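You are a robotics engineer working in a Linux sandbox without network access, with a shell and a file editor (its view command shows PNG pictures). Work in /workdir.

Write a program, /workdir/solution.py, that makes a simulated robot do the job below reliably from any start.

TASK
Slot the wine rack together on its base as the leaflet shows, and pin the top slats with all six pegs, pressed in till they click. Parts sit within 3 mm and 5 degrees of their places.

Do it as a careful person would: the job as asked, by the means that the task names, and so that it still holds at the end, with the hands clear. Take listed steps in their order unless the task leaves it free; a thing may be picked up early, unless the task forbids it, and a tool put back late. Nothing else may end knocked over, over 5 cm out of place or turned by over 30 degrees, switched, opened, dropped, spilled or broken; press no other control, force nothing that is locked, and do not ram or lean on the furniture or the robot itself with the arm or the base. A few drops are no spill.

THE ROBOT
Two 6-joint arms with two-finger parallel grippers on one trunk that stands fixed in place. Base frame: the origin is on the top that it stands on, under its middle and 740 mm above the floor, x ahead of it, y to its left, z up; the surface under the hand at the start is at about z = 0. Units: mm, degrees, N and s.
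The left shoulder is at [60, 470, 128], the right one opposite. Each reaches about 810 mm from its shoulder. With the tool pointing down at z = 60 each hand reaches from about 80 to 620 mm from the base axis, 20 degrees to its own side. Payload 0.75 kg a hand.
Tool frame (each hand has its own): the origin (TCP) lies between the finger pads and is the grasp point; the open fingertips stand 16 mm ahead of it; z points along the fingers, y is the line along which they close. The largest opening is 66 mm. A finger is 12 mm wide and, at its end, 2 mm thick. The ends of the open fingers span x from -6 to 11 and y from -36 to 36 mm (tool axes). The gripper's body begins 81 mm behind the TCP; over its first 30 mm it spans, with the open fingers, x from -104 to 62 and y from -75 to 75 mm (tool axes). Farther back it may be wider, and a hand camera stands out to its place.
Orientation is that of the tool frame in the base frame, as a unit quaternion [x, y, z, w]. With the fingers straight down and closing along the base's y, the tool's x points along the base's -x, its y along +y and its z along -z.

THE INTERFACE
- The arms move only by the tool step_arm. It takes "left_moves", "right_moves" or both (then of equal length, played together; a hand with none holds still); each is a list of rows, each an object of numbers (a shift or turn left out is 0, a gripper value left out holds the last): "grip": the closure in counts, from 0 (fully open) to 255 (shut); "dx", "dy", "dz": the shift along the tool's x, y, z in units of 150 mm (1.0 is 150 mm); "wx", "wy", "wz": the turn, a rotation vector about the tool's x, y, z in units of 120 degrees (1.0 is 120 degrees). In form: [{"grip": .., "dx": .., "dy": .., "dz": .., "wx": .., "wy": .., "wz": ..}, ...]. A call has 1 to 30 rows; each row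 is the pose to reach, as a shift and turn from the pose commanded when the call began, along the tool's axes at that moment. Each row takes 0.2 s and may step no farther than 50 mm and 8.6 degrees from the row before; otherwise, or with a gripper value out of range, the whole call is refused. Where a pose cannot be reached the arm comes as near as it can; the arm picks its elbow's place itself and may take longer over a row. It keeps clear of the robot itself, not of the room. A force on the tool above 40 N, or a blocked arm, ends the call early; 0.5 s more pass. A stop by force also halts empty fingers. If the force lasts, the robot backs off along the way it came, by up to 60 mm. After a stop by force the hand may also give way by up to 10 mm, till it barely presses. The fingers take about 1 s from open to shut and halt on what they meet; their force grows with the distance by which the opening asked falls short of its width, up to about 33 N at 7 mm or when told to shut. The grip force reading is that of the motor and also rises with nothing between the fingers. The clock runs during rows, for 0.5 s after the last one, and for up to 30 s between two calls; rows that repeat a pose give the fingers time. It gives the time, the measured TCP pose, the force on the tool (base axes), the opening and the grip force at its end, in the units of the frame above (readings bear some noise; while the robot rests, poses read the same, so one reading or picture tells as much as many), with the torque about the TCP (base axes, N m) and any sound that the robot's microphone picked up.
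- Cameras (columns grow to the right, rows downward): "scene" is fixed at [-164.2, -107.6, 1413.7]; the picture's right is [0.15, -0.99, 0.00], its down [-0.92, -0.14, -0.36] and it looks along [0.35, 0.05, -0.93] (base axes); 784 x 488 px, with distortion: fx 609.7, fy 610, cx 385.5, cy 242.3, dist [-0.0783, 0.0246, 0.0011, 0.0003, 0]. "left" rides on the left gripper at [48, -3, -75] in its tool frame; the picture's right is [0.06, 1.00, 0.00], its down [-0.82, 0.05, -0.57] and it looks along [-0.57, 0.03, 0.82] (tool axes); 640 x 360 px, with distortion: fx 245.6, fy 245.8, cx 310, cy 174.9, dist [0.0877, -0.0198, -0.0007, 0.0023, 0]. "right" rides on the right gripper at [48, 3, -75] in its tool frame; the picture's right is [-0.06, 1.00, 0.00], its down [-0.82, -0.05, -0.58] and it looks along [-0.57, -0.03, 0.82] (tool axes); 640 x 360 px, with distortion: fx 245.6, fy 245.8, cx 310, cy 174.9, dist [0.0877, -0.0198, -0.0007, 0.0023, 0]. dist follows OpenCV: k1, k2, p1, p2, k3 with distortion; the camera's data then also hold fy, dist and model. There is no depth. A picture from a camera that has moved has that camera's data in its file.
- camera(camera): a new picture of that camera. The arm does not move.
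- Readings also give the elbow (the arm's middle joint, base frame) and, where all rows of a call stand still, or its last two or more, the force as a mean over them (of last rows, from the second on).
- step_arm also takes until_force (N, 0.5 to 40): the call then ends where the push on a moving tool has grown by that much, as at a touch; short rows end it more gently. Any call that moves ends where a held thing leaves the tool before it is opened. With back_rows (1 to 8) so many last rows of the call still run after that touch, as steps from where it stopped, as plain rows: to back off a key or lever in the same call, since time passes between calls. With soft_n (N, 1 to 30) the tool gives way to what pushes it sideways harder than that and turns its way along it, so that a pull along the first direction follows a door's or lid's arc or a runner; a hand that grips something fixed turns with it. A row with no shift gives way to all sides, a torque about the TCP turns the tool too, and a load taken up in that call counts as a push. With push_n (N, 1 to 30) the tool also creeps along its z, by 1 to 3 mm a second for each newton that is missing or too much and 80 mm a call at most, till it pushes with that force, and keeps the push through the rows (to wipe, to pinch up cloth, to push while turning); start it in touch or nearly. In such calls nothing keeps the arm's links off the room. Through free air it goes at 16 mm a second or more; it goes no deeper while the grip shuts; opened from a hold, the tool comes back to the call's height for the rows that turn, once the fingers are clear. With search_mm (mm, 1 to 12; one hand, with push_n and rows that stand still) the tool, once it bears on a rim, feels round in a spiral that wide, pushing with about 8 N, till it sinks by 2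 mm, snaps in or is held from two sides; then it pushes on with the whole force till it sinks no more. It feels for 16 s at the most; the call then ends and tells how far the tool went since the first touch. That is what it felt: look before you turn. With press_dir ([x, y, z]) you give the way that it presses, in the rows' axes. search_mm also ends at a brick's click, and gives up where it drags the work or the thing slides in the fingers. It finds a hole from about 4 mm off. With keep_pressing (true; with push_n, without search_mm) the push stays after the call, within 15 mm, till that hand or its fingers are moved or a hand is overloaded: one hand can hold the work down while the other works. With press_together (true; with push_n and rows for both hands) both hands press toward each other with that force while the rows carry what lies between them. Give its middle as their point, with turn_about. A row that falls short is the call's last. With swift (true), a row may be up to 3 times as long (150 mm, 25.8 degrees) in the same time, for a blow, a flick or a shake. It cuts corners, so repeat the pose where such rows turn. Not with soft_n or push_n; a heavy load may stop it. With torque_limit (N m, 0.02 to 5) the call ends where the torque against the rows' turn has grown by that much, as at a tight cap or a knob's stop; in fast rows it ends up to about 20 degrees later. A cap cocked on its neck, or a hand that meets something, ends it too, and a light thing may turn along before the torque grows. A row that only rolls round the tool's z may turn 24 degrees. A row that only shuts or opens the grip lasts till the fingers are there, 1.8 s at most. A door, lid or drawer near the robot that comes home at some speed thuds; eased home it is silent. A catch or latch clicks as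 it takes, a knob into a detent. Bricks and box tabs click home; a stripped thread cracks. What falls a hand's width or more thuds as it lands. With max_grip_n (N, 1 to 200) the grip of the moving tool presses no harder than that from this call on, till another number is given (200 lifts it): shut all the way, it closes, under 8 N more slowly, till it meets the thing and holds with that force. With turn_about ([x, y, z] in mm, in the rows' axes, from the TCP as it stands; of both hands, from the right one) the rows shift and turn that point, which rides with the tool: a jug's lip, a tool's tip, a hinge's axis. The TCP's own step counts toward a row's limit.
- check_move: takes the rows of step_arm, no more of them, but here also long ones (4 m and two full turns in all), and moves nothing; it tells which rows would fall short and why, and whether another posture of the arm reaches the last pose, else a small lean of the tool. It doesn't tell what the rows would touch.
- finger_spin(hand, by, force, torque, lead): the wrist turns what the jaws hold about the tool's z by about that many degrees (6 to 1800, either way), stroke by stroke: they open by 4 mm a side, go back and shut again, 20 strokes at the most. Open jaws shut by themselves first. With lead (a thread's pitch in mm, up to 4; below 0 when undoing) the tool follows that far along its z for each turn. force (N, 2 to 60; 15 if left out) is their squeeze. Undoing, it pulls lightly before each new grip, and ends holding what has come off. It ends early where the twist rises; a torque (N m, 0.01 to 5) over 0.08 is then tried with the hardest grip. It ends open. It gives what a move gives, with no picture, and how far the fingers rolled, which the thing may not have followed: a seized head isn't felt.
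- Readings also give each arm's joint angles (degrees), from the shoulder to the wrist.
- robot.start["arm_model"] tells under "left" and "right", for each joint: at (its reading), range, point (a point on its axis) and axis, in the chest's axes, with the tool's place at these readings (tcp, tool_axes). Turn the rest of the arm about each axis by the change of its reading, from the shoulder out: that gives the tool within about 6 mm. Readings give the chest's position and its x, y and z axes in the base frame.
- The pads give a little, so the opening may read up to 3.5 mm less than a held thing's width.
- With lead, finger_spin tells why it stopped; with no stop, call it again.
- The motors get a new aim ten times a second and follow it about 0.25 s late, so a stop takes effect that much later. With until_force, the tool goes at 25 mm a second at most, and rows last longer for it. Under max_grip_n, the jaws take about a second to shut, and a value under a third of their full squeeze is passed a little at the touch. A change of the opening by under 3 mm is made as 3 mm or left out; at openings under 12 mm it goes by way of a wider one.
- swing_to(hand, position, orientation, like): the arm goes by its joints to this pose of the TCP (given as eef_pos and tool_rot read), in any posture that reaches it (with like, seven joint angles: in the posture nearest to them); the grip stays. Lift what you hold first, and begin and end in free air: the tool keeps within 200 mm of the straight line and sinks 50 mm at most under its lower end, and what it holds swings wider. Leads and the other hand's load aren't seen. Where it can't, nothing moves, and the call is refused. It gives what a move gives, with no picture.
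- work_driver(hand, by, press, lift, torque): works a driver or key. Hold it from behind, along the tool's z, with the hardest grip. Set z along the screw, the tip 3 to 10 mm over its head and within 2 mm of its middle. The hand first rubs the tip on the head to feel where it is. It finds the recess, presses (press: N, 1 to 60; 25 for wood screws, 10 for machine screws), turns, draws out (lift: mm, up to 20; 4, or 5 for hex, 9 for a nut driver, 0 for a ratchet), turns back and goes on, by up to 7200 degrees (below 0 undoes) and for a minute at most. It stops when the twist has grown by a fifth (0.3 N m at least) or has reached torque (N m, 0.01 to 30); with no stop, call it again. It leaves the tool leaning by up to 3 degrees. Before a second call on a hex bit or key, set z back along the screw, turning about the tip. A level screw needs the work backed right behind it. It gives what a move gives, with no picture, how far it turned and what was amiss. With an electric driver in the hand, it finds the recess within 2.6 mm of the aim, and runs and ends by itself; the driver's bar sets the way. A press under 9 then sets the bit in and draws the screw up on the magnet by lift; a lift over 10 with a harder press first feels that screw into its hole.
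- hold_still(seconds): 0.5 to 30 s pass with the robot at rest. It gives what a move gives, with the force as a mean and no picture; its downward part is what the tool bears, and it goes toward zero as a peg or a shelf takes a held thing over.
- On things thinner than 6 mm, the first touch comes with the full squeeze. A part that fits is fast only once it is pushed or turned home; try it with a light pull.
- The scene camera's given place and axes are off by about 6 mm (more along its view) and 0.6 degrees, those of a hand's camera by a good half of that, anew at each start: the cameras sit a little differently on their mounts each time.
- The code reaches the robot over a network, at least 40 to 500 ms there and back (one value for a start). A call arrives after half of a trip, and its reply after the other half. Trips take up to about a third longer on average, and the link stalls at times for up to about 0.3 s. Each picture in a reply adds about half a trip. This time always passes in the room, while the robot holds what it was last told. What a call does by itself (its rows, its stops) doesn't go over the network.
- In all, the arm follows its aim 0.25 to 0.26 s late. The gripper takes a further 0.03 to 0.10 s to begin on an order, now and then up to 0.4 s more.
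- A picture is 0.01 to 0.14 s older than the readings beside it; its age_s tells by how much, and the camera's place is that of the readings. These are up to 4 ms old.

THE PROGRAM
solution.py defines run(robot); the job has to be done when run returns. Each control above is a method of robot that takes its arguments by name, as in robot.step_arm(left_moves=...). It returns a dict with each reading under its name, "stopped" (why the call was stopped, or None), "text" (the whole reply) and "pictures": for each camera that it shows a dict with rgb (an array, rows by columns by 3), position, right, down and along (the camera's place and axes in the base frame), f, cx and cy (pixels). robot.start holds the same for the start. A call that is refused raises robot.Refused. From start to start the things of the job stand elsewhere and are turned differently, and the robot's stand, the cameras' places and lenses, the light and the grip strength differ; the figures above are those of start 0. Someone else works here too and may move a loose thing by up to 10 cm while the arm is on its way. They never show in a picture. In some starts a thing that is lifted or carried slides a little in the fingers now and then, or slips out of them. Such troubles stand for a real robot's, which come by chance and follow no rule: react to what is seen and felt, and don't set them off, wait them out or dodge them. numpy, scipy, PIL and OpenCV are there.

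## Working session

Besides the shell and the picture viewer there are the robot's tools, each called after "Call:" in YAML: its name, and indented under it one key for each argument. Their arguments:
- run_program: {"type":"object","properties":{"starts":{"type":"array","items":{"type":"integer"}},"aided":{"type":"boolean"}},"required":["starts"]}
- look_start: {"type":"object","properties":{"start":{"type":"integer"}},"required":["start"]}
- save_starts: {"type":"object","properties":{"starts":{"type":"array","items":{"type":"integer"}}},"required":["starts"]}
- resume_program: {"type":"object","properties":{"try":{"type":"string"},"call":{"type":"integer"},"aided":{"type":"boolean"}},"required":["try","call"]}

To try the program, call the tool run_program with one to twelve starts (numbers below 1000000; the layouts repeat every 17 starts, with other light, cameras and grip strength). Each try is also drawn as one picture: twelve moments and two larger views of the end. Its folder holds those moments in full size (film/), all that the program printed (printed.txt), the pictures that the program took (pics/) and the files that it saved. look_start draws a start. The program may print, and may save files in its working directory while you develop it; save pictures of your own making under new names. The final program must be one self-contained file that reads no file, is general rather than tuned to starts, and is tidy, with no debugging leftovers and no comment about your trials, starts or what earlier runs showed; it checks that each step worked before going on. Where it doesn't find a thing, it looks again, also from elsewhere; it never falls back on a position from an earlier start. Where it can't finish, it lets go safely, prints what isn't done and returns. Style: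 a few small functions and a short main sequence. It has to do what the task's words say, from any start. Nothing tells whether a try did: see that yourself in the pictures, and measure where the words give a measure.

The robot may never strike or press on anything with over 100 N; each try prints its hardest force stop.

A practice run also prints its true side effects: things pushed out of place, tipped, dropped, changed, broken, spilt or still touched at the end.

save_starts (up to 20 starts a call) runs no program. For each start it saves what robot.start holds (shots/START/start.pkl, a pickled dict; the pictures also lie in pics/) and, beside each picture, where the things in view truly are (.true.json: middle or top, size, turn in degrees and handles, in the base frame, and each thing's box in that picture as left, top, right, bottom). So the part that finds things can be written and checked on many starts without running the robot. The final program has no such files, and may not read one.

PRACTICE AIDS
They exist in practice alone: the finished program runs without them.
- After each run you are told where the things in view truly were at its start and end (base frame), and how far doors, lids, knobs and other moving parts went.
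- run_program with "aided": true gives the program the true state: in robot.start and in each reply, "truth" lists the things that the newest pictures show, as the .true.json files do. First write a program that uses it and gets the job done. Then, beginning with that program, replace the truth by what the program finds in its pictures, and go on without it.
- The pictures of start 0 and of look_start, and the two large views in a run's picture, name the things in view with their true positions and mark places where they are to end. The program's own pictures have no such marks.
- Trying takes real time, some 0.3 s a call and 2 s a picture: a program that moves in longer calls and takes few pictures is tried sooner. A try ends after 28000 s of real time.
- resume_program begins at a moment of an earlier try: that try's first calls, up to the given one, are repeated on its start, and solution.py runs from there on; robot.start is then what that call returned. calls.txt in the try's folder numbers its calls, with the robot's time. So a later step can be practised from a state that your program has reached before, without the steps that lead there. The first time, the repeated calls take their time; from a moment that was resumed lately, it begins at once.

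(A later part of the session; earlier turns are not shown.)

```bash
cd /workdir; cat src/a_math.py src/b_shapes.py; cat dev/hooks.py; cat dev/lg.sh; cat dev/footer.py; cat build.py
```

```text
"""Builds the wine rack: rails, notched boards, rails, drilled boards, slats, pegs.

All lengths are in mm and all angles in degrees. Poses are 4 x 4 matrices in the base frame.
"""
import contextlib
import copy

import cv2
import numpy as np
from scipy.sparse.csgraph import dijkstra
from scipy.spatial import ConvexHull
from scipy.spatial.transform import Rotation

cv2.setNumThreads(1)
RANDOM = np.random.default_rng(0)


class Trouble(Exception):
    """A step did not work out."""


class NoWay(Trouble):
    """An arm cannot get to where it is wanted."""


# ---------------------------------------------------------------- poses

def shift(x=0.0, y=0.0, z=0.0):
    T = np.zeros(np.broadcast(x, y, z).shape + (4, 4)) + np.eye(4)
    T[..., 0, 3], T[..., 1, 3], T[..., 2, 3] = x, y, z
    return T


def turn(axis, degrees):
    a = np.radians(degrees)
    i, j = {'x': (1, 2), 'y': (2, 0), 'z': (0, 1)}[axis]
    T = np.zeros(np.shape(a) + (4, 4)) + np.eye(4)
    T[..., i, i] = T[..., j, j] = np.cos(a)
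    T[..., j, i], T[..., i, j] = np.sin(a), -np.sin(a)
    return T


def inverse(T):
    out = np.zeros_like(T) + np.eye(4)
    out[..., :3, :3] = np.swapaxes(T[..., :3, :3], -1, -2)
    out[..., :3, 3:] = -out[..., :3, :3] @ T[..., :3, 3:]
    return out


def apply(T, points):
    return points @ T[:3, :3].T + T[:3, 3]


def twist(v):
    """The pose for a shift and a rotation vector."""
    T = shift(v[..., 0], v[..., 1], v[..., 2])
    T[..., :3, :3] = Rotation.from_rotvec(v[..., 3:], degrees=True).as_matrix()
    return T


def untwist(T):
    return np.concatenate([T[..., :3, 3], Rotation.from_matrix(T[..., :3, :3]).as_rotvec(degrees=True)], -1)


def carry_over(T):
    """Maps a small twist in the parent's axes to the same motion in the axes of T."""
    R = T[:3, :3].T
    return np.block([[R, np.radians(R @ np.cross(np.eye(3), T[:3, 3]).T)], [np.zeros((3, 3)), R]])


def norm(v):
    return np.sqrt((v * v).sum(-1))


def unit(v):
    return v / (norm(v)[..., None] + 1e-12)


def pointing(x, y, z, heading=0.0, lean=0.0, spin=0.0):
    """A tool pose with the fingers down, leaning towards a heading."""
    return shift(x, y, z) @ turn('z', heading) @ turn('y', 180 - np.asarray(lean)) @ turn('z', spin)


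def combinations(*ranges):
    return [a.ravel() for a in np.meshgrid(*ranges, indexing='ij')]


# ---------------------------------------------------------------- shapes
# An edge sample is a row of: point, tangent, the normals of its two faces, length.

class Hull:
    """A convex solid."""

    def __init__(self, corners):
        corners = np.array(corners, float)
        self.planes = np.unique(ConvexHull(corners).equations.round(4), axis=0)
        self.corners, self.low, self.high, self.T = corners, corners.min(0), corners.max(0), np.eye(4)

    def distance(self, points):
        return (points @ self.planes[:, :3].T + self.planes[:, 3]).max(-1)


class Prism:
    """An anticlockwise outline in x and z, swept along y."""

    def __init__(self, outline, thickness, T=np.eye(4)):
        flat = np.array(outline, float)
        self.corners, self.half, self.T = np.insert(flat, 1, 0, axis=1), thickness / 2, T
        self.low, self.high = self.corners.min(0) - [0, self.half, 0], self.corners.max(0) + [0, self.half, 0]
        mask = np.zeros(np.ceil(np.ptp(flat, axis=0)[::-1] * 2).astype(int) + 9, np.uint8)
        cv2.fillPoly(mask, [np.round(((flat - flat.min(0)) * 2 + 4) * 16).astype(np.int32)], 1, shift=4)
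        outside, inside = (cv2.distanceTransform(m, cv2.DIST_L2, 5) for m in (1 - mask, mask))
        self.field = (outside - inside + mask) / 2

    def distance(self, points):
        nearest = np.clip(points, self.low, self.high)
        cell = ((nearest - self.low) * 2 + 4.5).astype(int)
        flat = self.field[cell[..., 2], cell[..., 0]] + norm((points - nearest)[..., ::2])
        return np.maximum(flat, np.abs(points[..., 1]) - self.half)

    def edges(self, step):
        sides = np.roll(self.corners, -1, 0) - self.corners
        across = np.array([0, 1.0, 0])
        normals, rows = np.cross(across, unit(sides)), []
        for k, (corner, side) in enumerate(zip(self.corners, sides)):
            for face in (across, -across):
                rows += line_samples(corner + self.half * face, side, normals[k], face, step)
            rows += line_samples(corner - self.half * across, 2 * self.half * across, normals[k], normals[k - 1], step)
        rows = np.array(rows)
        rows[:, :12] = (rows[:, :12].reshape(-1, 3) @ self.T[:3, :3].T).reshape(-1, 12)
        rows[:, :3] += self.T[:3, 3]
        return rows


def line_samples(start, run, normal, other_normal, step):
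    count = max(1, round(norm(run) / step))
    return [np.r_[start + run * (k + 0.5) / count, unit(run), normal, other_normal, norm(run) / count]
            for k in range(count)]


def lathe_edges(profile, x=0.0, y=0.0, sides=20):
    """Edges of a profile of (radius, z) turned about a vertical axis."""
    points = np.insert(np.array(profile, float), 1, 0, axis=1)
    runs = np.diff(points, axis=0)
    normals, rows = np.cross([0, 1.0, 0], unit(runs)), []
    for k in range(sides):
        R, before, after = (turn('z', 360 * (k + d) / sides)[:3, :3] for d in (0, -0.5, 0.5))
        for i in range(1, len(runs)):
            rows.append(np.r_[R @ points[i], R[:, 1], R @ normals[i - 1], R @ normals[i],
                              2 * np.pi * points[i, 0] / sides])
            if runs[i, 2] > 0:
                rows += line_samples(R @ points[i], R @ runs[i], before @ normals[i], after @ normals[i], 2.5)
    return np.array(rows) + np.r_[x, y, np.zeros(11)]


def hole_edges(x, y, z, radius):
    return lathe_edges([(radius + 1, z), (radius, z), (radius, z - 1)], x, y, 14)


def round_hull(profile):
    return Hull([(r * np.cos(a), r * np.sin(a), z) for r, z in profile for a in np.arange(12) * np.pi / 6])


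def box_hull(low, high):
    return Hull(np.stack(combinations(*zip(low, high)), 1))


def notch(x, width=16.0, depth=8.0):
    """A chamfered cut, as (x, depth) from right to left."""
    half = [(width / 2 + 2, 0), (width / 2, 2), (width / 2, depth)]
    return [(x + a, d) for a, d in half] + [(x - a, d) for a, d in half[::-1]]


def scallop(x, radius=38.4, depth=18.1):
    angles = np.linspace(1, -1, 9) * np.arccos(1 - depth / radius)
    return list(zip(x + radius * np.sin(angles), depth - radius + radius * np.cos(angles)))


def plank(length, height, thickness, top=(), bottom=(), T=np.eye(4)):
    half = length / 2
    outline = [(-half, 0)] + [(-x, d) for x, d in bottom] + [(half, 0), (half, height)]
    return Prism(outline + [(x, height - d) for x, d in top] + [(-half, height)], thickness, T)


LIGHT, DARK, BARE = range(3)
HALF_SPAN, RAIL_GAP, SLAT_PITCH = 105.0, 58.0, 56.0


class Kind:
    """What the parts of one sort share: shape, colour, and how they rest on the table."""

    def __init__(self, name, colour, wood, extra_edges=(), rest=np.eye(4), backing=()):
        self.name, self.colour, self.wood, self.solids, self.rest = name, colour, wood, [*wood, *backing], rest
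        self.edges = np.vstack([s.edges(5.0) for s in wood if isinstance(s, Prism)] + list(extra_edges))
        self.points = np.vstack([self.edges[::2, :3]] + [solid.corners for solid in backing])
        self.low, self.high = self.edges[:, :3].min(0), self.edges[:, :3].max(0)
        self.middle = (self.low + self.high) / 2
        self.inner_points = np.vstack([self.points, (self.points + self.middle) / 2])
        self.flip = shift(*self.middle) @ turn('x', 180) @ shift(*-self.middle)

    def lying(self, R):
        """The pose in which the part, turned by R, rests on the table."""
        x, y, _ = apply(R, self.middle)
        return shift(-x, -y, -apply(R, self.points)[:, 2].min()) @ R

    def righted(self, T):
        """A part that is the same either way up never counts as upside down."""
        return np.where(self in REVERSIBLE and T[..., 2:3, 2:3] < -0.7, T @ self.flip, T)


def distance_to(solids, points):
    return np.min([solid.distance(apply(inverse(solid.T), points)) for solid in solids], 0)


BOARD_CUTS = notch(RAIL_GAP) + notch(-RAIL_GAP)
RAIL_CUTS = notch(HALF_SPAN) + scallop(44) + scallop(-44) + notch(-HALF_SPAN)
GROOVES = [p for k in (1, 0, -1) for p in notch(k * SLAT_PITCH, 40.6, 3)]
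PEG_SHAFT, PEG_HEAD = [(2.5, 0), (4, 3), (4, 26)], [(8, 26), (8, 36.5), (6.5, 38)]

BASE = Kind('base', LIGHT, [plank(195, 15.5, 160)] + [
    plank(170, 36, 15, BOARD_CUTS, T=shift(x) @ turn('z', 90)) for x in (-HALF_SPAN, HALF_SPAN)])
RAIL = Kind('rail', DARK, [plank(250, 56, 15, RAIL_CUTS, RAIL_CUTS)])
NOTCHED = Kind('notched board', LIGHT, [plank(170, 76, 15, BOARD_CUTS, BOARD_CUTS)])
DRILLED = Kind('drilled board', LIGHT, [plank(170, 76, 15, GROOVES, BOARD_CUTS)],
               [hole_edges(k * SLAT_PITCH, 0, 73, 4.0) for k in (-1, 0, 1)])
SLAT = Kind('slat', DARK, [plank(250, 12, 40)], [hole_edges(x, 0, 12, 4.3) for x in (-HALF_SPAN, HALF_SPAN)])
PEG = Kind('peg', LIGHT, [round_hull(PEG_SHAFT), round_hull(PEG_HEAD)],
           [lathe_edges([(0, 0)] + PEG_SHAFT + PEG_HEAD + [(0, 38)])], rest=shift(-18.7, 0, 3.2) @ turn('y', 80))
REVERSIBLE = (RAIL, NOTCHED, SLAT)
HOLDER = Kind('peg holder', LIGHT, [plank(124, 22, 68)])
# The leaflet is known by its dark drawing of the rack from above.
LEAFLET = Kind('leaflet', DARK, [plank(101, 64, 6, T=turn('x', -30) @ shift(0, 2.5, 16))],
               backing=[Hull([(x, y, z) for x in (-312, 109) for y, z in ((0, 0), (153, 266), (195, 0))])])


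"""Development logging round the real program."""
import os,sys,time,pickle,json,traceback,copyreg
import numpy as np,cv2
np.set_printoptions(precision=1,suppress=True,linewidth=200)
def install(G):
    cfg=json.load(open('/workdir/dev/cfg.json'))
    st=dict(calls=0,clock=0,looks=0,rig=None);f=[None];data=[]
    def log(*a):
        if f[0] is None: f[0]=open('log.txt','a')
        print('[%d %.0fs]'%(st['calls'],st['clock']),*a,file=f[0],flush=True)
    G['log']=log;G['ST']=st
    Rig,Scene=G['Rig'],G['Scene'];inverse,untwist,agreement,apply=G['inverse'],G['untwist'],G['agreement'],G['apply']
    def name(p): return '%s%d'%(p.kind.name[0],st['rig'].scene.parts.index(p))
    def wrap(owner,key,before=None,after=None):
        d=owner if isinstance(owner,dict) else None
        orig=d[key] if d else getattr(owner,key)
        def w(*a,**k):
            m=before(*a,**k) if before else None
            r=orig(*a,**k)
            if after: after(r,m,*a,**k)
            return r
        if d: d[key]=w
        else: setattr(owner,key,w)
    class Proxy:
        def __init__(s,robot): s.r=robot;s.start=robot.start;s.Refused=robot.Refused
        def __getattr__(s,n):
            def w(**k):
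                try: r=getattr(s.r,n)(**k)
                except s.Refused as e: log('REFUSED',n,e);raise
                st['calls']+=1
                if 'clock' in r: st['clock']=r['clock']
                if r.get('stopped'): log('STOP',r['stopped'],r['text'][:400])
                extra=[l for l in r.get('text','').split('\n') if any(w in l.lower() for w in ('click','thud','sound','short','crack','heard','left the'))]
                if extra: log('TEXT',extra)
                if r.get('truth'): st['truth']=r['truth']
                return r
            return w
    def after_call(r,m,rig,control,**k):
        data.append(dict(n=st['calls'],control=control,moved=[a for a in k if 'moves' in a],arms=[dict(q=a.q,c=a.command,strain=a.ways,bias=a.bias,w=a.width,load=a.load and a.load.kind.name,F=r[a.name+'_force'],M=r[a.name+'_torque']) for a in rig.arms]))
    wrap(Rig,'call',None,after_call)
    def after_straight(r,m,rig,arm,T,pace=.2,free=True):
        P=arm.pose();log('  straight',arm.name[0],'d',T[:3,3]-m[:3,3],'err',P[:3,3]-T[:3,3],untwist(inverse(T)@P)[3:],'F',np.array(r[arm.name+'_force']),'' if free else 'CONTACT')
    wrap(Rig,'straight',lambda rig,arm,*a,**k:arm.pose(),after_straight)
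    wrap(Rig,'travel',None,lambda r,m,rig,arm,q:log('  travel',arm.name[0],arm.pose()[:3,3],'err',arm.pose()[:3,3]-arm.frames(q)[5][:3,3]))
    wrap(Rig,'open_to',None,lambda r,m,rig,arm,w:log('  grip',arm.name[0],w,'->',arm.width))
    def draw(s,traces):
        im=np.clip(s.image,0,255).astype(np.uint8)[...,::-1];im=cv2.resize(im,None,fx=2,fy=2,interpolation=cv2.INTER_CUBIC)
        for t in traces:
            if t.sight is s and t.part.T is not None:
                t.place();e,c=t.match(1)
                for u,a,b in zip(t.at,e,c): cv2.circle(im,tuple(np.round(u*2+.5).astype(int)),1,(0,255,0) if abs(a)<1 and b>.15 else (255,0,0),-1)
        return im
    def before_look(rig,*o,**k): return {p:p.T for p in rig.scene.known()},[a.grip for a in rig.arms]
    def after_look(tr,m,rig,*o,**k):
        S=rig.scene;out=[]
        for p,T in m[0].items():
            sh,am=agreement(tr,[p])
            if p.T is None: out.append('%s LOST(%.2f/%d)'%(name(p),sh,am));continue
            d=p.middle()-apply(T,p.kind.middle)
            if np.abs(d).max()>.8 or (sh<.5 and am>25) or any(a.load is p for a in rig.arms): out.append('%s %s %.2f/%d'%(name(p),d,sh,am))
        for a,g in zip(rig.arms,m[1]):
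            if a.load and a.load.T is not None: out.append('inhand %s'%untwist(a.grip@st['plan'].tool))
        p=st.get('plan')
        if p and p.slot is not None and p.part.T is not None:
            ft=apply(inverse(G['fitted_slot'](S,p.part.kind,p.slot))@p.part.T,G['FEET'][p.part.kind]);ft=ft[np.argsort(ft[:,0])]-G['FEET'][p.part.kind]
            if np.abs(ft).max()<50: out.append('feet %s'%ft.ravel())
        sights=list(dict.fromkeys(t.sight for t in tr))
        log('  look',' '.join('%s:%.2f'%(s.owner.name[0],agreement([t for t in tr if t.sight is s])[0]) for s in sights),'|',' ; '.join(out))
        os.makedirs('ov',exist_ok=True)
        if cfg.get('overlays',True):
            for s in sights: cv2.imwrite('ov/%04d_%s.jpg'%(st['calls'],s.owner.name),draw(s,tr),[cv2.IMWRITE_JPEG_QUALITY,85])
    wrap(Rig,'look',before_look,after_look)
    wrap(Rig,'watch',None,lambda r,m,rig,arm,*a,**k:log('  watch',arm.name[0],arm.pose()[:3,3],'NONE' if r is None else ''))
    wrap(Scene,'chase',lambda S,p,s:log('  chase',name(p)))
    wrap(Scene,'find',lambda S,s:[p for p in S.parts if p.T is None],lambda r,m,S,s:log('find',' '.join('%s%s'%(name(p),'?' if p.T is None else p.middle()[:2].round().astype(int)) for p in m)))
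    KINDS={k.name:k for k in G.values() if isinstance(k,G['Kind'])};SLOTS=[T for _,s in G['STAGES'] for T in s]
    def snapshot(rig):
        S=rig.scene;os.makedirs('snap',exist_ok=True)
        plain=lambda o:{k:v for k,v in vars(o).items() if isinstance(v,(np.ndarray,float,int,bool,str,type(None)))}
        pickle.dump(dict(parts=[dict(plain(p),seen=p.last_seen and p.last_seen.T,kind=p.kind.name,slot=None if p.slot is None else [k for k,T in enumerate(SLOTS) if T is p.slot][0]) for p in S.parts],
            arms=[plain(a) for a in S.arms],overview=S.overview.T,P=S.belief.P,colours=[S.table_colour[o] for o in (*S.arms,S.overview)],start=st['start']),open('snap/%04d.pkl'%st['calls'],'wb'))
    def reload(path,robot):
        d=pickle.load(open(path,'rb'));st['start']=robot.start=d['start'];rig=Rig(robot);S=rig.scene
        for p,v in zip(S.parts,d['parts']): vars(p).update(v,kind=KINDS[v['kind']],slot=None if v['slot'] is None else SLOTS[v['slot']])
        for k in cfg.get('lost',[]): S.parts[k].seen=G['shift'](300,0,200)
        for p in S.parts:
            if getattr(p,'seen',None) is not None: p.last_seen=G['Part'](p.kind);p.last_seen.T=p.seen
        for a,v in zip(S.arms,d['arms']): vars(a).update(v)
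        S.overview.T,S.belief.P=d['overview'],d['P'];S.table_colour=dict(zip((*S.arms,S.overview),d['colours']));st['calls']=int(path[-8:-4])
        return rig
    G['reload_snapshot']=reload
    def before_carry(rig,p):
        st['plan']=p;snapshot(rig)
        log('CARRY',p.arm.name,name(p.part),p.part.middle(),'->',apply(p.goal,p.part.kind.middle),'relay' if p.slot is None else 'slot','cost %.1f'%p.cost,'lean %.0f/%.0f'%tuple(np.degrees(np.arccos(-(T@p.tool)[2,2])) for T in (p.part.T,p.goal)),'at',p.tool[:3,3],'cpu %.0f'%time.process_time())
        if cfg.get('stop_at')==p.part.kind.name and p.slot is not None: raise KeyboardInterrupt
    def after_carry(r,m,rig,p):
        st['plan']=None;st['n']=st.get('n',0)+1
        if st['n']>=cfg.get('carries',999): snapshot(rig);raise KeyboardInterrupt
    wrap(G,'carry_out',before_carry,after_carry)
    wrap(G,'press',lambda rig,p:(snapshot(rig),log('PRESS',name(p))),lambda r,m,rig,p:log('  pressed',p.home))
    wrap(Rig,'bear_down',None,lambda r,m,rig,arm,T,F,side=0:log('  bear',arm.name[0],F,'err',arm.pose()[:3,3]-T[:3,3],'F',np.array(r[arm.name+'_force']),'lean %.0f'%np.degrees(np.arccos(-T[2,2]))))
    if cfg.get('presspics'): wrap(Rig,'bear_down',None,lambda r,m,rig,arm,T,F,side=0:(rig.scene.belief.loosen([p for p in rig.scene.rack() if p.kind.name=='peg' and not p.home],[1,1,4,0,0,0],T*0+np.eye(4)),rig.look(rig.scene.other(arm))))
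    def after_attempt(r,m,rig,*a):
        if len(rig.scene.known())<len(rig.scene.parts):
            snapshot(rig);log('MISSING',[name(p) for p in rig.scene.parts if p.T is None]);st['miss']=st.get('miss',0)+1
            if st['miss']>=cfg.get('misses',3): raise KeyboardInterrupt
    wrap(G,'find_missing',None,after_attempt)
    wrap(G,'inspect',None,lambda r,m,rig:log('INSPECT',' '.join('%s%s'%(name(p),G['misfit'](rig.scene,p,p.slot)) for p in rig.scene.rack()[1:])))
    wrap(G,'recover',lambda rig:log('RECOVER'))
    wrap(Rig,'wiggle',None,lambda r,m,rig,arm,T:log('  wiggle err',arm.pose()[:3,3]-T[:3,3]))
    def before_bring(rig,arm,tool):
        todo=st.setdefault('drops',list(cfg.get('drop',[])))
        rnd=np.random.default_rng(int(abs(arm.q[0]*1000)))
        if arm.load.kind.name in todo and st['plan'] and st['plan'].slot is not None and not arm.load.failed_holds and rnd.random()<cfg.get('dropp',1):
            todo.remove(arm.load.kind.name)
            S=rig.scene;way=G['route'](arm,arm.solve(G['shift'](0,0,30 if arm.load.kind.name=='peg' else 55)@tool),S.room(arm,S.solids(),S.other(arm).q),G['Room']([(G['OVER_RACK'],S.base.T)]) if arm.load.kind.name=='peg' else None)
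            way=np.vstack([G['between'](a,b) for a,b in zip(way,way[1:])]);way=way[:2+int(rnd.uniform(*cfg.get('dropat',(0,.6)))*len(way))]
            rig.glide({arm:way[1:]});log('DROP at',arm.load.middle());w=arm.width
            rig.open_to(arm,min(w+12,66));rig.open_to(arm,0);G['check_hold'](arm)
    wrap(G,'bring',before_bring)
    wrap(G,'plan_push',None,lambda r,m,S,p:(snapshot(st['rig']),log('PUSH',name(p),p.middle(),r[0].name,r[1][:3,3],r[2][:3,3],'->',apply(r[3],p.kind.middle))))
    def prn(*a,**k): log('PRINT',*a);print('[%d]'%st['calls'],*[str(x)[:110] for x in a])
    G['print']=prn
    main=G['run']
    def run(robot):
        robot=Proxy(robot)
        if cfg.get('resume'):
            rig=reload(cfg['resume'],robot);G['Rig']=lambda r:rig;st['rig']=rig
            G['survey']=lambda rig:rig.pictures(*rig.arms)
        else:
            st['start']={k:v for k,v in robot.start.items() if k!='pictures'};st['start']['pictures']={c:{k:v for k,v in p.items() if k!='rgb'} for c,p in robot.start['pictures'].items()}
            wrap(Rig,'__init__',lambda rig,r:st.update(rig=rig))
        try:
            if cfg.get('script'): exec(open(cfg['script']).read(),dict(G,rig=st['rig'],robot=robot,snapshot=snapshot))
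            else: main(robot)
        except KeyboardInterrupt: pass
        except Exception: log(traceback.format_exc());print(traceback.format_exc()[-500:])
        finally:
            pickle.dump(data,open('data.pkl','wb'));print('calls',st['calls'],'clock',st['clock'],'cpu %.0f'%time.process_time())
            if st['rig'] and st['rig'].scene.table_colour:
                S=st['rig'].scene;print('home',' '.join(name(p) for p in S.parts if p.home))
    return run
#!/bin/sh
# lg.sh run from to : log lines by call number
awk -v a=$2 -v b=$3 '{n=substr($1,2)+0} n>=a && n<=b' /workdir/runs/$1/log.txt | grep -v "  grip\|  watch [lr] \[[^]]*\] $" | sed 's/  */ /g; s/\[ /[/g' | cut -c1-${4:-230}


import sys; sys.path.insert(0,'/workdir/dev')
import hooks
run=hooks.install(globals())
import glob,sys
src=''.join(open(f).read() for f in sorted(glob.glob('/workdir/src/[a-y]_*.py'))).rstrip()+'\n'
open('/workdir/dev/rack.py','w').write(src)
if len(sys.argv)>1:
    extra=''.join(open(f).read() for f in sys.argv[1:] if f!='final')
    open('/workdir/solution.py','w').write(src+extra)
```

```bash
cd /workdir; dev/lg.sh 029_start66 471 600 200 | head -90; echo ------; dev/lg.sh 030_start66 505 600 200 | head -70
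```

```text
[473 0s] PRESS p16
[474 802s] travel l [269.5 442.9 310.5] err [-0.4 1.1 -0.6]
[477 809s] travel r [454.1 -127.2 312.5] err [-0.3 -0.1 0.6]
[479 813s] look l:0.87 | 
[480 815s] straight r d [0.2 -0.4 -21.8] err [1.2 0.4 0.7] [-0. -0.1 0.1] F [6. 5.1 4.3] 
[481 816s] straight r d [-1.2 -0.4 -0.7] err [1.1 0.3 -0.1] [0.1 -0.1 0.1] F [6.9 4.6 4.1] 
[482 817s] straight r d [-1.1 -0.3 0.1] err [-0.1 -0.6 -0.1] [0.1 -0.1 0.1] F [5.3 4.1 3.2] 
[483 819s] bear r 12 err [-2.1 -2.4 2.6] F [4. 2.9 12.1] lean 30
[484 821s] bear r 12 err [-1.8 -5.5 2.6] F [3.6 1.1 12. ] lean 30
[485 822s] bear r 12 err [-4.1 -1.2 2.2] F [3.9 4. 13.4] lean 30
[486 824s] bear r 12 err [-4.1 -8. 2.9] F [-4.2 -4.1 2.3] lean 30
[487 826s] bear r 12 err [-5.3 0.3 1.9] F [2.2 3.5 13.4] lean 30
[488 827s] bear r 12 err [-3.6 -8.2 -0.3] F [-4.2 -4.7 -0.3] lean 30
[489 829s] bear r 22 err [-4.5 -2.3 -0.3] F [1.4 2.5 17. ] lean 30
[490 830s] bear r 25 err [-4.9 -3.1 3.3] F [4.4 3.6 26.2] lean 30
[491 832s] bear r 28 err [-5.5 -3.1 2.9] F [2.9 3.9 26.3] lean 30
[492 834s] bear r 31 err [-5.7 -4. -0.2] F [2. 2.9 20.9] lean 30
[493 836s] straight r d [5.7 4. 38.7] err [-0.4 -0.8 0.7] [-0.1 0.1 0.1] F [-5. -4.1 -4.5] 
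[494 836s] look l:0.89 | p16 [-1.2 -0.9 -4.3] 0.83/26
[494 836s] PRINT Trying again, as the peg has not clicked
[494 836s] RECOVER
[496 841s] travel l [271.9 440.5 311.3] err [2. -1.3 0.2]
[499 847s] travel r [273.8 -443.6 308.7] err [1.5 -0.2 -0.1]
[502 847s] look s:0.78 l:0.80 r:0.80 | 
[502 847s] PRESS p16
[505 854s] travel r [451.3 -127. 313.2] err [-2.5 -0.3 1.3]
[507 858s] look l:0.85 | 
[508 860s] straight r d [1.5 -1. -34.2] err [0.9 -0.1 0.4] [0.2 -0. 0. ] F [5.9 5.2 3.1] 
[509 862s] bear r 12 err [-0.9 -1.9 -1.1] F [6.2 3.6 12.4] lean 30
[510 864s] TEXT ['heard: snap']
[510 864s] bear r 22 err [-2.3 -4.2 -1.1] F [8.3 6. 19.2] lean 30
[511 865s] bear r 22 err [-2.4 -4.3 -1.1] F [8.2 5.2 18.9] lean 30
[512 867s] straight r d [2.4 4.3 41.1] err [-0. -0.2 -0.2] [-0.2 0.1 0.2] F [-4.9 -3.9 -4.2] 
[513 867s] look l:0.84 | 
[513 867s] pressed True
[513 867s] CARRY right p15 [581.7 -282.4 6.5] -> [510.6 -107.6 251.6] slot cost 2.9 lean 15/65 at [-10.5 0. 33.9] cpu 3
[514 872s] travel l [270.8 441.4 311.7] err [0.9 -0.4 0.6]
[516 877s] travel r [560.6 -284.5 69. ] err [1.5 -0.9 0.9]
[518 877s] look r:0.83 s:0.77 | 
[519 878s] straight r d [-1.6 1.3 -0.9] err [0.2 0.5 -0.9] [-0.1 0.1 -0.2] F [4.2 2. -1.6] 
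[520 880s] straight r d [9.6 -0.1 -47.3] err [0.9 -0.1 2.9] [-0.1 -0.2 0.2] F [0. 0.1 1.1] CONTACT
[521 882s] straight r d [-0.9 0.1 -3.4] err [-0. 0.1 0.1] [0. -0.1 0.2] F [1.2 0.4 2.5] CONTACT
[523 885s] straight r d [0. 0. 55.] err [-0.5 0.4 -2.4] [-0.2 0.2 0.2] F [-0.3 -0.1 -2.9] 
[525 891s] travel r [509.1 -116.7 299. ] err [-1.2 -0.2 1.8]
[528 896s] look r:0.73 l:0.81 | p1 [0. -0.9 0. ] 0.45/11 ; p15 [0.4 1. -0.4] 0.70/87 ; inhand [-0.5 0.2 0.9 1.2 -1.1 -1.9] ; feet [0.9 -0.1 42.9]
[529 898s] straight r d [-0.1 -1. -9.2] err [0.3 -0.3 -0.3] [-0.1 -0.2 -0. ] F [7.4 3.3 1.1] 
[531 898s] look r:0.77 l:0.84 | p15 [-0.2 0. 0. ] 0.73/86 ; inhand [-0.6 0.1 0.8 1.4 -0.8 -1.6] ; feet [-0.2 -0.1 33.7]
[532 900s] straight r d [-0.2 0.2 -3.7] err [0.1 0.2 -0.5] [-0.1 0. 0.2] F [4.4 1. 1.2] 
[533 902s] straight r d [-0.1 -0.2 -17. ] err [-0.2 -0. 4.5] [-0.3 0.6 -0.1] F [1.7 0. 5.4] CONTACT
[535 902s] look r:0.75 l:0.80 | s10 [-0.2 0.8 -0.1] 0.80/151 ; p15 [-0.1 -0.1 0.2] 0.61/71 ; inhand [-0.3 0.5 0.8 3.5 -1.3 -2.3] ; feet [-0. -0.1 17.3]
[536 904s] straight r d [0. 0. 0.] err [0. -0.2 -0.1] [0.1 -0. 0.1] F [0. 0. -0.9] CONTACT
[538 908s] straight r d [-3.8 -34.7 27.1] err [0.6 -0.6 0.2] [-0.1 0.2 0.3] F [3.8 2. -0.2] 
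[540 908s] look r:0.78 l:0.84 | feet [-0.2 -0.2 17.2]
------
[507 857s] travel r [454.3 -128.1 312.7] err [-1.6 -1.2 0.8]
[509 862s] look l:0.72 | p16 [0.3 0.1 0.1] 0.37/43
[510 864s] straight r d [1.7 -0. -21.1] err [-0.1 -0.2 0.2] [0.4 0.2 -0.1] F [6.4 4.9 3.6] 
[511 865s] bear r 12 err [-1. -1. 1.4] F [5.1 4.3 12.9] lean 30
[512 867s] bear r 22 err [-1.9 -2.5 2.9] F [3.7 3.5 20.5] lean 30
[513 869s] bear r 25 err [-2.6 -2.8 3. ] F [2.7 2.7 22.4] lean 30
[514 870s] bear r 28 err [-2.8 -2.9 3.3] F [5.4 3.5 29.2] lean 30
[515 872s] bear r 31 err [-3.2 -3.8 3.4] F [0.5 -0.6 28.1] lean 30
[516 874s] straight r d [3.2 3.8 30. ] err [0.5 0.1 -0.6] [-0.2 -0. 0. ] F [-5.1 -5. -3.8] 
[517 874s] look l:0.80 | p16 [-2.5 0.4 6.9] 0.34/43
[517 874s] PRINT Trying again, as the peg has not clicked
[517 874s] RECOVER
[519 879s] travel l [270.5 442.4 311.4] err [0.6 0.6 0.3]
[522 886s] travel r [272.9 -443.8 309.4] err [0.4 -0.3 0.6]
[525 886s] look s:0.79 l:0.81 r:0.79 | 
[525 886s] PRESS p16
[528 893s] travel r [454.6 -127.9 311.4] err [-1.1 -0.3 -0.5]
[530 897s] look l:0.85 | p16 [-0.3 -0.1 0. ] 0.36/34
[531 899s] straight r d [0.5 -0.9 -20.8] err [0.3 1.1 0.5] [0.1 0.2 -0.2] F [6.2 5.7 3.6] 
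[532 900s] straight r d [-0.3 -1.1 -0.5] err [-0.7 -0.3 0.1] [-0.2 -0. 0. ] F [5.9 4.9 3.3] 
[533 902s] bear r 12 err [-1.9 -1.2 1.1] F [5.5 5.2 12.6] lean 30
[534 904s] bear r 22 err [-2.5 -2.9 2.8] F [5.8 4.9 22.3] lean 30
[535 905s] bear r 25 err [-2.9 -3.4 3.1] F [3.6 1.8 23.5] lean 30
[536 907s] bear r 28 err [-3. -3.9 3.3] F [5.8 3.7 29.6] lean 30
[537 908s] bear r 31 err [-3. -4.5 3.4] F [1.8 -1.1 29.5] lean 30
[538 910s] straight r d [3. 4.5 30.2] err [-0.7 0. -0.4] [-0.2 -0.1 0.3] F [-5.3 -4.8 -4.8] 
[539 910s] look l:0.70 | s10 [-0.2 -0.5 -0. ] 0.36/74 ; p16 [-2.3 0.8 8.3] 0.39/35
[539 910s] PRINT Trying again, as the peg has not clicked
[539 910s] RECOVER
[541 915s] travel l [269.4 441.5 311.3] err [-0.5 -0.4 0.3]
[544 922s] travel r [273.2 -444.1 310. ] err [0.7 -0.6 1.1]
[547 922s] chase s10
[547 922s] look s:0.72 l:0.74 r:0.81 | s10 [4.7 -0.2 0.3] 0.25/114
[553 936s] chase p16
[553 936s] look l:0.76 r:0.76 | s10 [-0. -1.4 -1.3] 0.45/137 ; s12 [1.1 -0.6 0.2] 0.92/277 ; p16 [4.4 -12.3 -0.5] 0.17/33
[553 936s] INSPECT d2[0.2 0.4 0.6] n3[0. 0.2 0.5] d4[0.2 0.8 0.7] n5[0. 0.2 0.4] r6[0.2 0.3 0.3] r7[0. 0.2 0.5] r8[0. 0.3 0.4] r9[0.1 0.3 0.1] s11[0.3 0.7 0.7] s12[0.9 0.7 0.1] p14[0.1 0.8 0.4] p16[15
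[553 936s] CARRY right s10 [442.7 -20.2 238.1] -> [321.2 -232.1 6. ] relay cost 16.9 lean 52/50 at [-122.2 0. 19.5] cpu 5
[555 945s] travel l [270.3 441.6 310.2] err [0.5 -0.4 -0.8]
[557 950s] travel r [470.4 -170.6 281.8] err [-0. -0.5 -1.2]
[559 950s] look r:0.57 s:0.78 | p16 [-2.2 1.3 -0.7] 0.29/72
[560 953s] straight r d [-8.1 28.8 -33.7] err [-0.4 0.3 -2.7] [-0.2 -0. 0.2] F [1.6 0.3 2.2] CONTACT
[562 956s] straight r d [0. 0. 55.] err [-0.5 -0.6 -3.2] [-0.2 0.1 0.2] F [-6.6 -2.9 -4. ] 
[563 961s] travel r [397.1 -328.6 73.5] err [1.5 -0.4 -0. ]
[566 966s] look r:0.50 l:0.84 | s10 [-1.2 -0.3 -5.3] 0.62/216 ; inhand [-5.2 0.1 -3. 0. 4. -0.8]
[567 969s] straight r d [0.1 -0.2 -46.9] err [1.6 0.3 0.6] [-0.5 0.1 -0. ] F [-4.2 -0.2 0.8] 
[568 970s] straight r d [-1.6 -0.3 -0.6] err [0. -0.1 -1.7] [-0.3 0.2 -0. ] F [5.5 1. -2.9] 
[569 971s] straight r d [-0. 0.1 -5.3] err [0.3 -1.3 -0.1] [-0. -0.2 0. ] F [0.8 0.8 1.7] CONTACT
[570 973s] straight r d [0. 0. 0.] err [-0.2 -0.1 0.4] [-0.1 -0.2 -0. ] F [-3.7 0.3 -0.7] CONTACT
[572 976s] straight r d [19.1 -24.3 34.1] err [-0.4 0.8 -2.5] [0. -0.5 0.3] F [0.5 0.7 -2.5] 
[573 976s] chase s10
[573 976s] look r:0.59 | s10 LOST(0.20/84)
[574 981s] travel l [268.5 440.5 310.7] err [-1.4 -1.4 -0.4]
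[575 985s] travel r [271.4 -445.2 309.4] err [-1.1 -1.6 0.6]
[578 985s] find s10[321 -233]
[578 985s] CARRY left s10 [321.4 -232.8 6.3] -> [437.5 -13.4 238.6] slot cost 6.5 lean 40/40 at [37.8 -0. 20.3] cpu 13
[581 999s] travel l [286.6 -181. 57.9] err [1.8 1.6 -4. ]
[583 999s] look l:0.79 s:0.78 | p17 [-0. 0.3 -0. ] 0.42/28
[584 1001s] straight l d [-2.1 -2.1 3.1] err [1.4 1. -0.5] [-0. 0.2 0. ] F [-1.5 9. -0.1] 
[585 1003s] straight l d [12.7 -21. -40.1] err [-0.2 -0.2 0.7] [0.1 0.2 0.1] F [-3.5 10.2 1.5] CONTACT
[587 1007s] straight l d [0. 0. 55.] err [-0.3 0.4 -3. ] [-0. 0.1 0. ] F [-1.5 9.4 -0.7] 
[588 1011s] travel l [429.6 21.9 310.8] err [-0.9 -0.7 0.1]
[593 1019s] chase p16
[593 1019s] look l:0.88 r:0.85 | s10 [1.1 -0. 0.9] 0.85/275 ; p16 LOST(0.03/40) ; inhand [1.2 0.9 0.2 -0.6 0.4 1. ]
[594 1022s] straight l d [0.3 -1.3 -41.6] err [0.8 0.9 -1.6] [-0. 0.4 -0.1] F [6.4 -6.5 0.5] 
[596 1022s] look l:0.86 r:0.85 | d2 [0.1 -0. -0. ] 0.40/26 ; s10 [0.1 -0.4 -0.3] 0.81/214 ; inhand [1. 0.8 0.7 -0.7 0.4 1.1] ; feet [0.3 -1. 12.9 0.3 -0.7 14.6]
[597 1024s] straight l d [-0.8 -0.5 -2.1] err [0.3 0.5 0.1] [-0.2 0.2 -0.1] F [6.9 -5.8 2. ] 
[598 1026s] straight l d [-0.3 -0.5 -13.6] err [-0. -0.8 1.3] [0.1 -0.1 -0.2] F [6.7 -6.7 2.5] CONTACT
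[600 1026s] look l:0.84 r:0.86 | s10 [0. 0.3 -0.1] 0.89/150 ; inhand [1.2 0.7 0.6 -1.1 0.4 1.3] ; feet [-0.7 -0.2 -0.2 -0.7 0.3 -0.4]
```

```bash
cd /workdir; cat src/c_arm.py; cat dev/t41.py; cat dev/presses.py
```

```text
# ---------------------------------------------------------------- arms

UPPER_ARM, ELBOW_OFFSET, FOREARM, HAND = 300.0, 60.0, 300.0, 199.7
JOINT_AXES = (2, 1, 1, 2, 1, 2)
LOWEST = np.array([-150, -75, 15, -170, 12, -170.0])
HIGHEST = np.array([150, 69, 170, 170, 123, 170.0])
OPEN = 66.0
# A joint comes to rest SAG beyond its command, and friction holds it back by STICK. Both have a fixed part
# and a part for each 100 mm of the lever by which the hand's weight acts on the joint.
SAG = np.array([[0, -0.15, 0.33, 0, 0, 0], [0, 0.32, 0, 0.42, 0.25, 0]])
STICK = np.array([[0.16, 0.25, 0.37, 0.13, 0.22, 0.15], [0, 0.17, 0, 0, 0, 0]])
STIFFNESS = np.array([5.0, 4.6, 4.3, 1.9, 2.6, 0.25])  # N m for a degree
NEGLIGIBLE = np.array([0.045, 0.045, 0.06, 0.15, 0.1, 0.25])

TIP_X, TIP_WIDTH = 3.2, 12.4
FINGER_CORNERS = [(TIP_X * (z > 0) + side * x, y, z) for side in (-1, 1) for x, y, z in (
    (TIP_WIDTH / 2, 0, 16), (TIP_WIDTH / 2, 2, 16), (16.5, 26, -34), (24, 28, -48), (31, 0, -57), (24, 28, -60),
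    (20, 35, -81), (18, 0, -81))]
FINGERS = [Hull(np.array(FINGER_CORNERS) * [1, side, 1]) for side in (1, -1)]
LINK_BOXES = [
    (0, (-55, -60, -70), (55, 60, 30)),
    (1, (-20, -25, 0), (20, 25, 300)),
    (2, (-80, -55, -25), (25, 55, 60)),
    (2, (-20, -28, 60), (20, 28, 170)),
    (3, (-28, -35, -130), (28, 35, 22)),
    (4, (-28, -34, -12), (45, 34, 70)),
    (5, (-35, -25, -132), (25, 25, -105)),
    (5, (-22, -76, -108), (22, 76, -78)),
    (5, (22, -10, -88), (61, 10, -66)),
    (5, (-105, -24, -140), (-35, 24, -88))]
LINKS = [(frame, box_hull(low, high)) for frame, low, high in LINK_BOXES]


def chain(q):
    """The six link frames, seen from the shoulder; the last is the tool."""
    F = [turn('z', q[..., 0])]
    F.append(F[-1] @ turn('y', q[..., 1]))
    F.append(F[-1] @ shift(ELBOW_OFFSET, 0, UPPER_ARM) @ turn('y', q[..., 2]))
    F.append(F[-1] @ shift(0, 0, FOREARM) @ turn('z', q[..., 3]))
    F.append(F[-1] @ turn('y', q[..., 4]))
    F.append(F[-1] @ turn('z', q[..., 5]) @ shift(0, 0, HAND))
    return F


def unchain(T):
    """Joint angles for tool poses seen from the shoulder; NaN where they are too far."""
    wrist = T[..., :3, 3] - HAND * T[..., :3, 2]
    upper, kink = np.hypot(UPPER_ARM, ELBOW_OFFSET), np.arctan2(ELBOW_OFFSET, UPPER_ARM)
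    cosine = (norm(wrist) ** 2 - upper ** 2 - FOREARM ** 2) / (2 * upper * FOREARM)
    bend = np.arccos(np.where(np.abs(cosine) <= 1, cosine, np.nan))
    raised = (np.arctan2(norm(wrist[..., :2]), wrist[..., 2]) - kink
              - np.arctan2(FOREARM * np.sin(bend), upper + FOREARM * np.cos(bend)))
    waist, shoulder, elbow = np.degrees([np.arctan2(wrist[..., 1], wrist[..., 0]), raised, bend + kink])
    M = inverse(turn('z', waist) @ turn('y', shoulder + elbow)) @ T
    hand = np.degrees([np.arctan2(M[..., 1, 2], M[..., 0, 2]), np.arccos(np.clip(M[..., 2, 2], -1, 1)),
                       np.arctan2(M[..., 2, 1], -M[..., 2, 0])])
    return np.stack([waist, shoulder, elbow, *hand], -1)


def joint_torques(q, along, force):
    """What a force on the hand, this far from the wrist, does to each joint (N m)."""
    F = chain(q)
    point = (F[5] @ shift(0, 0, along - HAND))[..., :3, 3]
    return np.stack([np.cross(f[..., :3, axis], point - f[..., :3, 3]) @ force / 1000
                     for f, axis in zip(F, JOINT_AXES)], -1)


def lag(q, ways):
    """How far the joints are commanded beyond q to get there, each moving one way or the other or not at all."""
    levers = joint_torques(q, 100, [0, 0, -10])
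    return ways * (STICK[0] + STICK[1] * levers) - SAG[0] - SAG[1] * levers


def picture_pose(picture):
    T = shift(*picture['position'])
    T[:3, :3] = Rotation.from_matrix(np.array([picture[k] for k in ('right', 'down', 'along')]).T).as_matrix()
    return T


class Arm:
    """One arm with its camera, and what has been learnt about its true geometry."""
    DOUBT = np.r_[[3.0] * 6, 5, 5, 5, 0.4, 0.4, 0.01, 3, 3, 5, 0.5, 0.5, 0.5]

    def __init__(self, name, side, start):
        self.name, self.side = name, side
        self.shoulder = self.root = shift(60, 470 * side, 128)
        self.offset = np.zeros(6)
        self.read(start)
        self.given_mount = self.mount = inverse(self.as_read(self.q)) @ picture_pose(start['pictures'][name])
        self.command, self.bias, self.ways = self.q, np.zeros(6), np.zeros(6)
        self.load = self.grip = self.thickness = None

    def read(self, reply):
        T = shift(*reply[self.name + '_eef_pos'])
        T[:3, :3] = Rotation.from_quat(reply[self.name + '_tool_rot']).as_matrix()
        self.q = unchain(inverse(self.shoulder) @ T)
        self.width, self.angles = reply[self.name + '_width'], reply[self.name + '_joint angles']

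    def as_read(self, q):
        return self.shoulder @ chain(q)[5]

    def frames(self, q):
        return [self.root @ F for F in chain(q + self.offset)]

    def pose(self):
        return self.frames(self.q)[5]

    def solve(self, T):
        """The joint readings that truly put the tool at T; NaN where it cannot get."""
        q = unchain(inverse(self.root) @ T) - self.offset
        return np.where(np.all((q > LOWEST) & (q < HIGHEST), -1)[..., None], q, np.nan)

    def commands_for(self, postures):
        """The joint commands that make the arm pass through these postures in spite of sag and friction."""
        drift, ways = 0, []
        for step in np.diff(np.vstack([self.q, postures]), axis=0):
            drift = np.clip(drift + step / NEGLIGIBLE, -1, 1)
            ways.append(np.round(0.55 * drift))
        self.ways = ways[-1]
        return postures + lag(postures, np.array(ways)) - self.bias

    def parked(self):
        return unchain(inverse(self.shoulder) @ pointing(270, 440 * self.side, 310, -60 * self.side, 5))

    def solids(self, q):
        F = self.frames(q)
        fingers = [(hull, F[5] @ shift(0, side * self.width / 2)) for hull, side in zip(FINGERS, (1, -1))]
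        return fingers + [(hull, F[k]) for k, hull in LINKS]

    def posture_at(self, picture):
        return unchain(inverse(self.shoulder) @ picture_pose(picture) @ inverse(self.given_mount))

    def camera(self, q):
        """The camera's pose, and how it changes with the unknowns."""
        F = self.frames(q)
        T = F[5] @ self.mount
        joints = [carry_over(inverse(f) @ T)[:, 3 + axis] for f, axis in zip(F, JOINT_AXES)]
        return T, np.c_[np.array(joints).T, carry_over(inverse(self.root) @ T), np.eye(6)]

    def nudge(self, step):
        self.offset = self.offset + step[:6]
        self.root, self.mount = self.root @ twist(step[6:12]), self.mount @ twist(step[12:])


class SceneCamera:
    DOUBT = np.array([6, 6, 12, 0.6, 0.6, 0.6])
    name = 'scene'

    def __init__(self, start):
        self.T = picture_pose(start['pictures']['scene'])

    def posture_at(self, picture):
        return None

    def camera(self, q):
        return self.T, np.eye(6)

    def nudge(self, step):
        self.T = self.T @ twist(step)


import glob,re,sys
from rp import *
for f in sorted(sum((glob.glob('/workdir/runs/%s_*/log.txt'%b) for b in sys.argv[1:]),[])):
    L=open(f).read().split('\n');out=[]
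    for i,l in enumerate(L):
        if 'PRESS' in l:
            call=int(l.split()[0][1:]);S=load(os.path.dirname(f)+'/snap/%04d.pkl'%call)
            peg=S.parts[int(l.split()[-1][1:])];T=S.base.T@peg.slot
            def near(kind):
                P=np.vstack([apply(inverse(T)@p.T,SEATS[kind]) for p in S.rack() if p.kind is kind]);return P[np.argmin(norm(P[:,:2]))]
            first=next(x for x in L[i:] if 'bear' in x);z=float(re.search(r'err \[([^\]]*)\]',first)[1].split()[2])
            tip=apply(inverse(T)@peg.T,np.zeros(3))
            out.append('%s%.1f/%.1f(%.1f|%.1f)'%('*' if z>2 else '',tip[2],z,near(SLAT)[0]-near(DRILLED)[0],tip[0]-near(DRILLED)[0]))
    print(f.split('/')[3][-2:],' '.join(out))
import glob,re,sys
for f in sorted(sum((glob.glob('/workdir/runs/%s_*/log.txt'%b) for b in sys.argv[1:]),[])):
    out='';snap=''
    for l in open(f):
        if 'PRESS' in l: out+='\n'+f.split('/')[3][-2:]+' '+l.split()[0][1:]+' '
        if 'snap' in l: snap='*'
        m=re.search(r'bear (.) (\d+) err \[([^\]]*)\] F \[([^\]]*)\] lean (\d+)',l)
        if m:
            e=m[3].split();out+='%s%s:(%s,%s,%s)F%.0f '%(snap,m[2],*e,float(m[4].split()[2]));snap='';lean=m[5]
        if 'pressed' in l or 'not clicked' in l: out+=' L'+lean+(' FAIL' if 'not' in l else '')
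    print(out,end='')
```

```bash
cd /workdir/dev; python3 t41.py 028; python3 presses.py 028_start6[36] 2>/dev/null; python3 presses.py 028 | grep "^6[36]" | cut -c1-260
```

```text
61 17.8/-1.2(-0.1|-1.1) 14.3/-1.0(-0.1|2.8) 18.5/-1.4(-0.7|0.6) 16.6/-0.5(-0.5|2.5) 17.3/-0.6(0.3|3.1) 16.3/-1.4(0.2|-3.1)
62 17.2/-0.8(-1.4|-0.4) 16.5/-1.2(0.7|1.6) 17.2/-1.2(-0.0|-1.5) 17.8/-1.0(-1.1|0.9) 17.6/-0.3(0.4|1.4) 18.9/-0.8(-0.4|0.7)
63 17.6/-0.3(0.4|2.2) 17.3/0.1(0.6|0.9) *14.5/4.8(-1.2|0.4) *14.5/4.8(-1.2|-1.1) *14.1/4.7(-1.2|0.8) 14.9/-0.4(0.6|3.1) 17.9/-1.7(0.8|0.4) 18.2/-0.9(0.3|-0.1)
64 16.5/0.2(-0.1|0.3) 16.7/-0.5(0.3|0.2) 17.5/-1.3(-0.0|-2.5) 17.1/-1.8(0.2|0.5) 16.9/-0.9(0.1|-2.0) 15.4/-0.1(-0.8|2.8)
65 14.9/-0.1(-1.2|0.1) 16.5/-0.7(-0.4|2.0) 14.0/-0.1(-1.1|2.3) 16.6/-1.1(-0.8|-5.3) 16.5/-1.1(-0.6|-0.2) 17.7/-0.8(-0.3|-0.8)
66 17.2/-2.2(0.5|0.6) *14.8/2.7(-3.1|-2.5) *13.9/2.5(-3.1|-4.0) 18.1/-2.2(1.0|-0.8) 17.3/-0.2(0.0|0.4) 18.8/0.4(-0.8|0.5) 17.7/0.2(0.4|0.9)
67 14.9/-0.0(0.3|0.4) 16.6/-0.8(0.4|1.5) 16.5/-1.8(-0.1|1.4) 16.9/-1.3(-0.2|-1.9) 17.5/-1.5(-0.1|-0.6) 16.5/-0.6(0.3|1.4)
73 
74 16.5/-0.5(-0.5|-0.2) 17.4/-1.3(1.0|1.0) 17.8/-1.6(0.7|0.1) 15.6/-0.3(-0.9|0.3) 18.4/-1.4(0.6|-0.6) 15.0/-1.2(-1.2|-0.2)
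75 16.4/-1.4(-0.2|-3.2) 15.5/-1.4(-0.0|0.2) 17.3/-1.4(-0.2|-0.4) 17.0/0.1(0.2|1.2) 17.7/-0.5(0.2|1.4) 14.9/-0.6(-0.1|-0.1)
76 16.4/-0.5(-0.4|0.3) 17.5/-0.5(-0.4|0.4) 18.1/-0.3(0.6|-0.1) 17.1/-0.2(-0.1|-0.9) 16.5/0.8(-0.8|-0.0) 15.0/-0.4(0.8|1.0)
77 17.0/-0.0(0.4|1.1) 17.6/-1.3(-1.0|-1.7) 16.8/-0.9(0.5|-0.3) 17.5/-1.8(-0.3|0.4) 12.7/-0.9(-0.6|3.0) 16.3/-0.3(-0.8|0.0)
63 452 12:(-2.1,0.5,-0.3)F11 22:(-4.2,2.,-1.2)F16 *25:(-5.2,2.7,-1.2)F18 22:(-4.9,2.5,0.1)F16  L20
63 493 12:(-2.3,2.3,0.1)F12 22:(-3.7,4.,0.8)F21 *25:(-4.4,4.9,-3.8)F17 22:(-4.2,3.4,0.1)F20  L30
63 534 12:(-1.3,1.4,4.8)F16 22:(-2.6,2.,4.6)F25 25:(-3.5,2.9,4.3)F26 28:(-4.5,3.7,4.2)F26 31:(-5.8,4.5,4.3)F26  L10 FAIL
63 555 12:(-0.6,1.9,4.8)F16 22:(-1.2,3.,4.6)F21 25:(-1.9,3.9,4.5)F25 28:(-2.8,4.9,4.4)F26 31:(-3.9,6.,4.4)F24  L10 FAIL
63 574 12:(-0.9,2.2,4.7)F14 22:(-1.7,3.3,4.5)F23 25:(-2.1,5.1,-1.6)F16 *28:(-1.1,5.5,-4.5)F20 22:(-1.1,5.4,0.4)F20  L10
63 612 12:(-0.9,1.4,-0.4)F12 22:(-2.4,2.8,-1.5)F16 *25:(-3.,3.9,-1.)F22 22:(-2.9,3.8,0.)F21  L10
63 655 12:(-0.9,-1.5,-1.7)F11 22:(-2.1,-3.7,1.5)F17 *25:(-2.6,-4.7,-3.7)F16 22:(-2.4,-4.3,-1.2)F16  L30
63 695 12:(-0.6,-3.1,-0.9)F11 22:(-1.4,-5.3,0.3)F17 *25:(-2.,-7.,-2.9)F20 22:(-1.9,-6.7,-0.7)F17  L40
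66 435 12:(-1.,-2.5,-2.2)F11 22:(-2.3,-4.4,-1.7)F15 *25:(-2.8,-5.4,-2.)F19 22:(-2.9,-5.5,-1.9)F10  L20
66 471 12:(-1.9,-2.5,2.7)F13 22:(-3.2,-4.3,2.8)F19 25:(-4.5,-5.6,3.5)F24 28:(-6.2,-7.2,3.5)F18 31:(-7.1,-8.2,3.7)F20  L30 FAIL
66 495 12:(-1.1,-2.,2.5)F14 22:(-2.6,-3.6,3.2)F22 25:(-5.,-6.6,3.3)F16 28:(-6.4,-7.8,3.5)F18 *31:(-5.4,-5.7,-9.7)F16 22:(-4.2,-4.2,-1.4)F18  L30
66 535 12:(-2.9,-0.2,-2.2)F11 22:(-5.,-1.7,1.6)F20 *25:(-6.4,-2.1,-3.1)F15 22:(-5.8,-2.1,-1.5)F16  L40
66 573 12:(-1.2,0.8,-0.2)F11 22:(-2.7,2.6,-2.)F12 *25:(-3.,3.,-0.6)F17 22:(-2.9,2.8,0.1)F15  L20
66 621 12:(-1.2,2.8,0.4)F12 22:(-1.8,4.5,-1.6)F14 *25:(-2.6,6.,-1.2)F17 22:(-2.4,5.6,0.5)F16  L30
66 680 12:(-1.3,1.4,0.2)F11 22:(-3.2,3.3,2.4)F17 25:(-4.6,4.7,3.)F20 28:(-6.3,6.,2.7)F19 *31:(-5.8,5.7,-3.9)F17 22:(-4.5,4.4,0.)F19  L30
```

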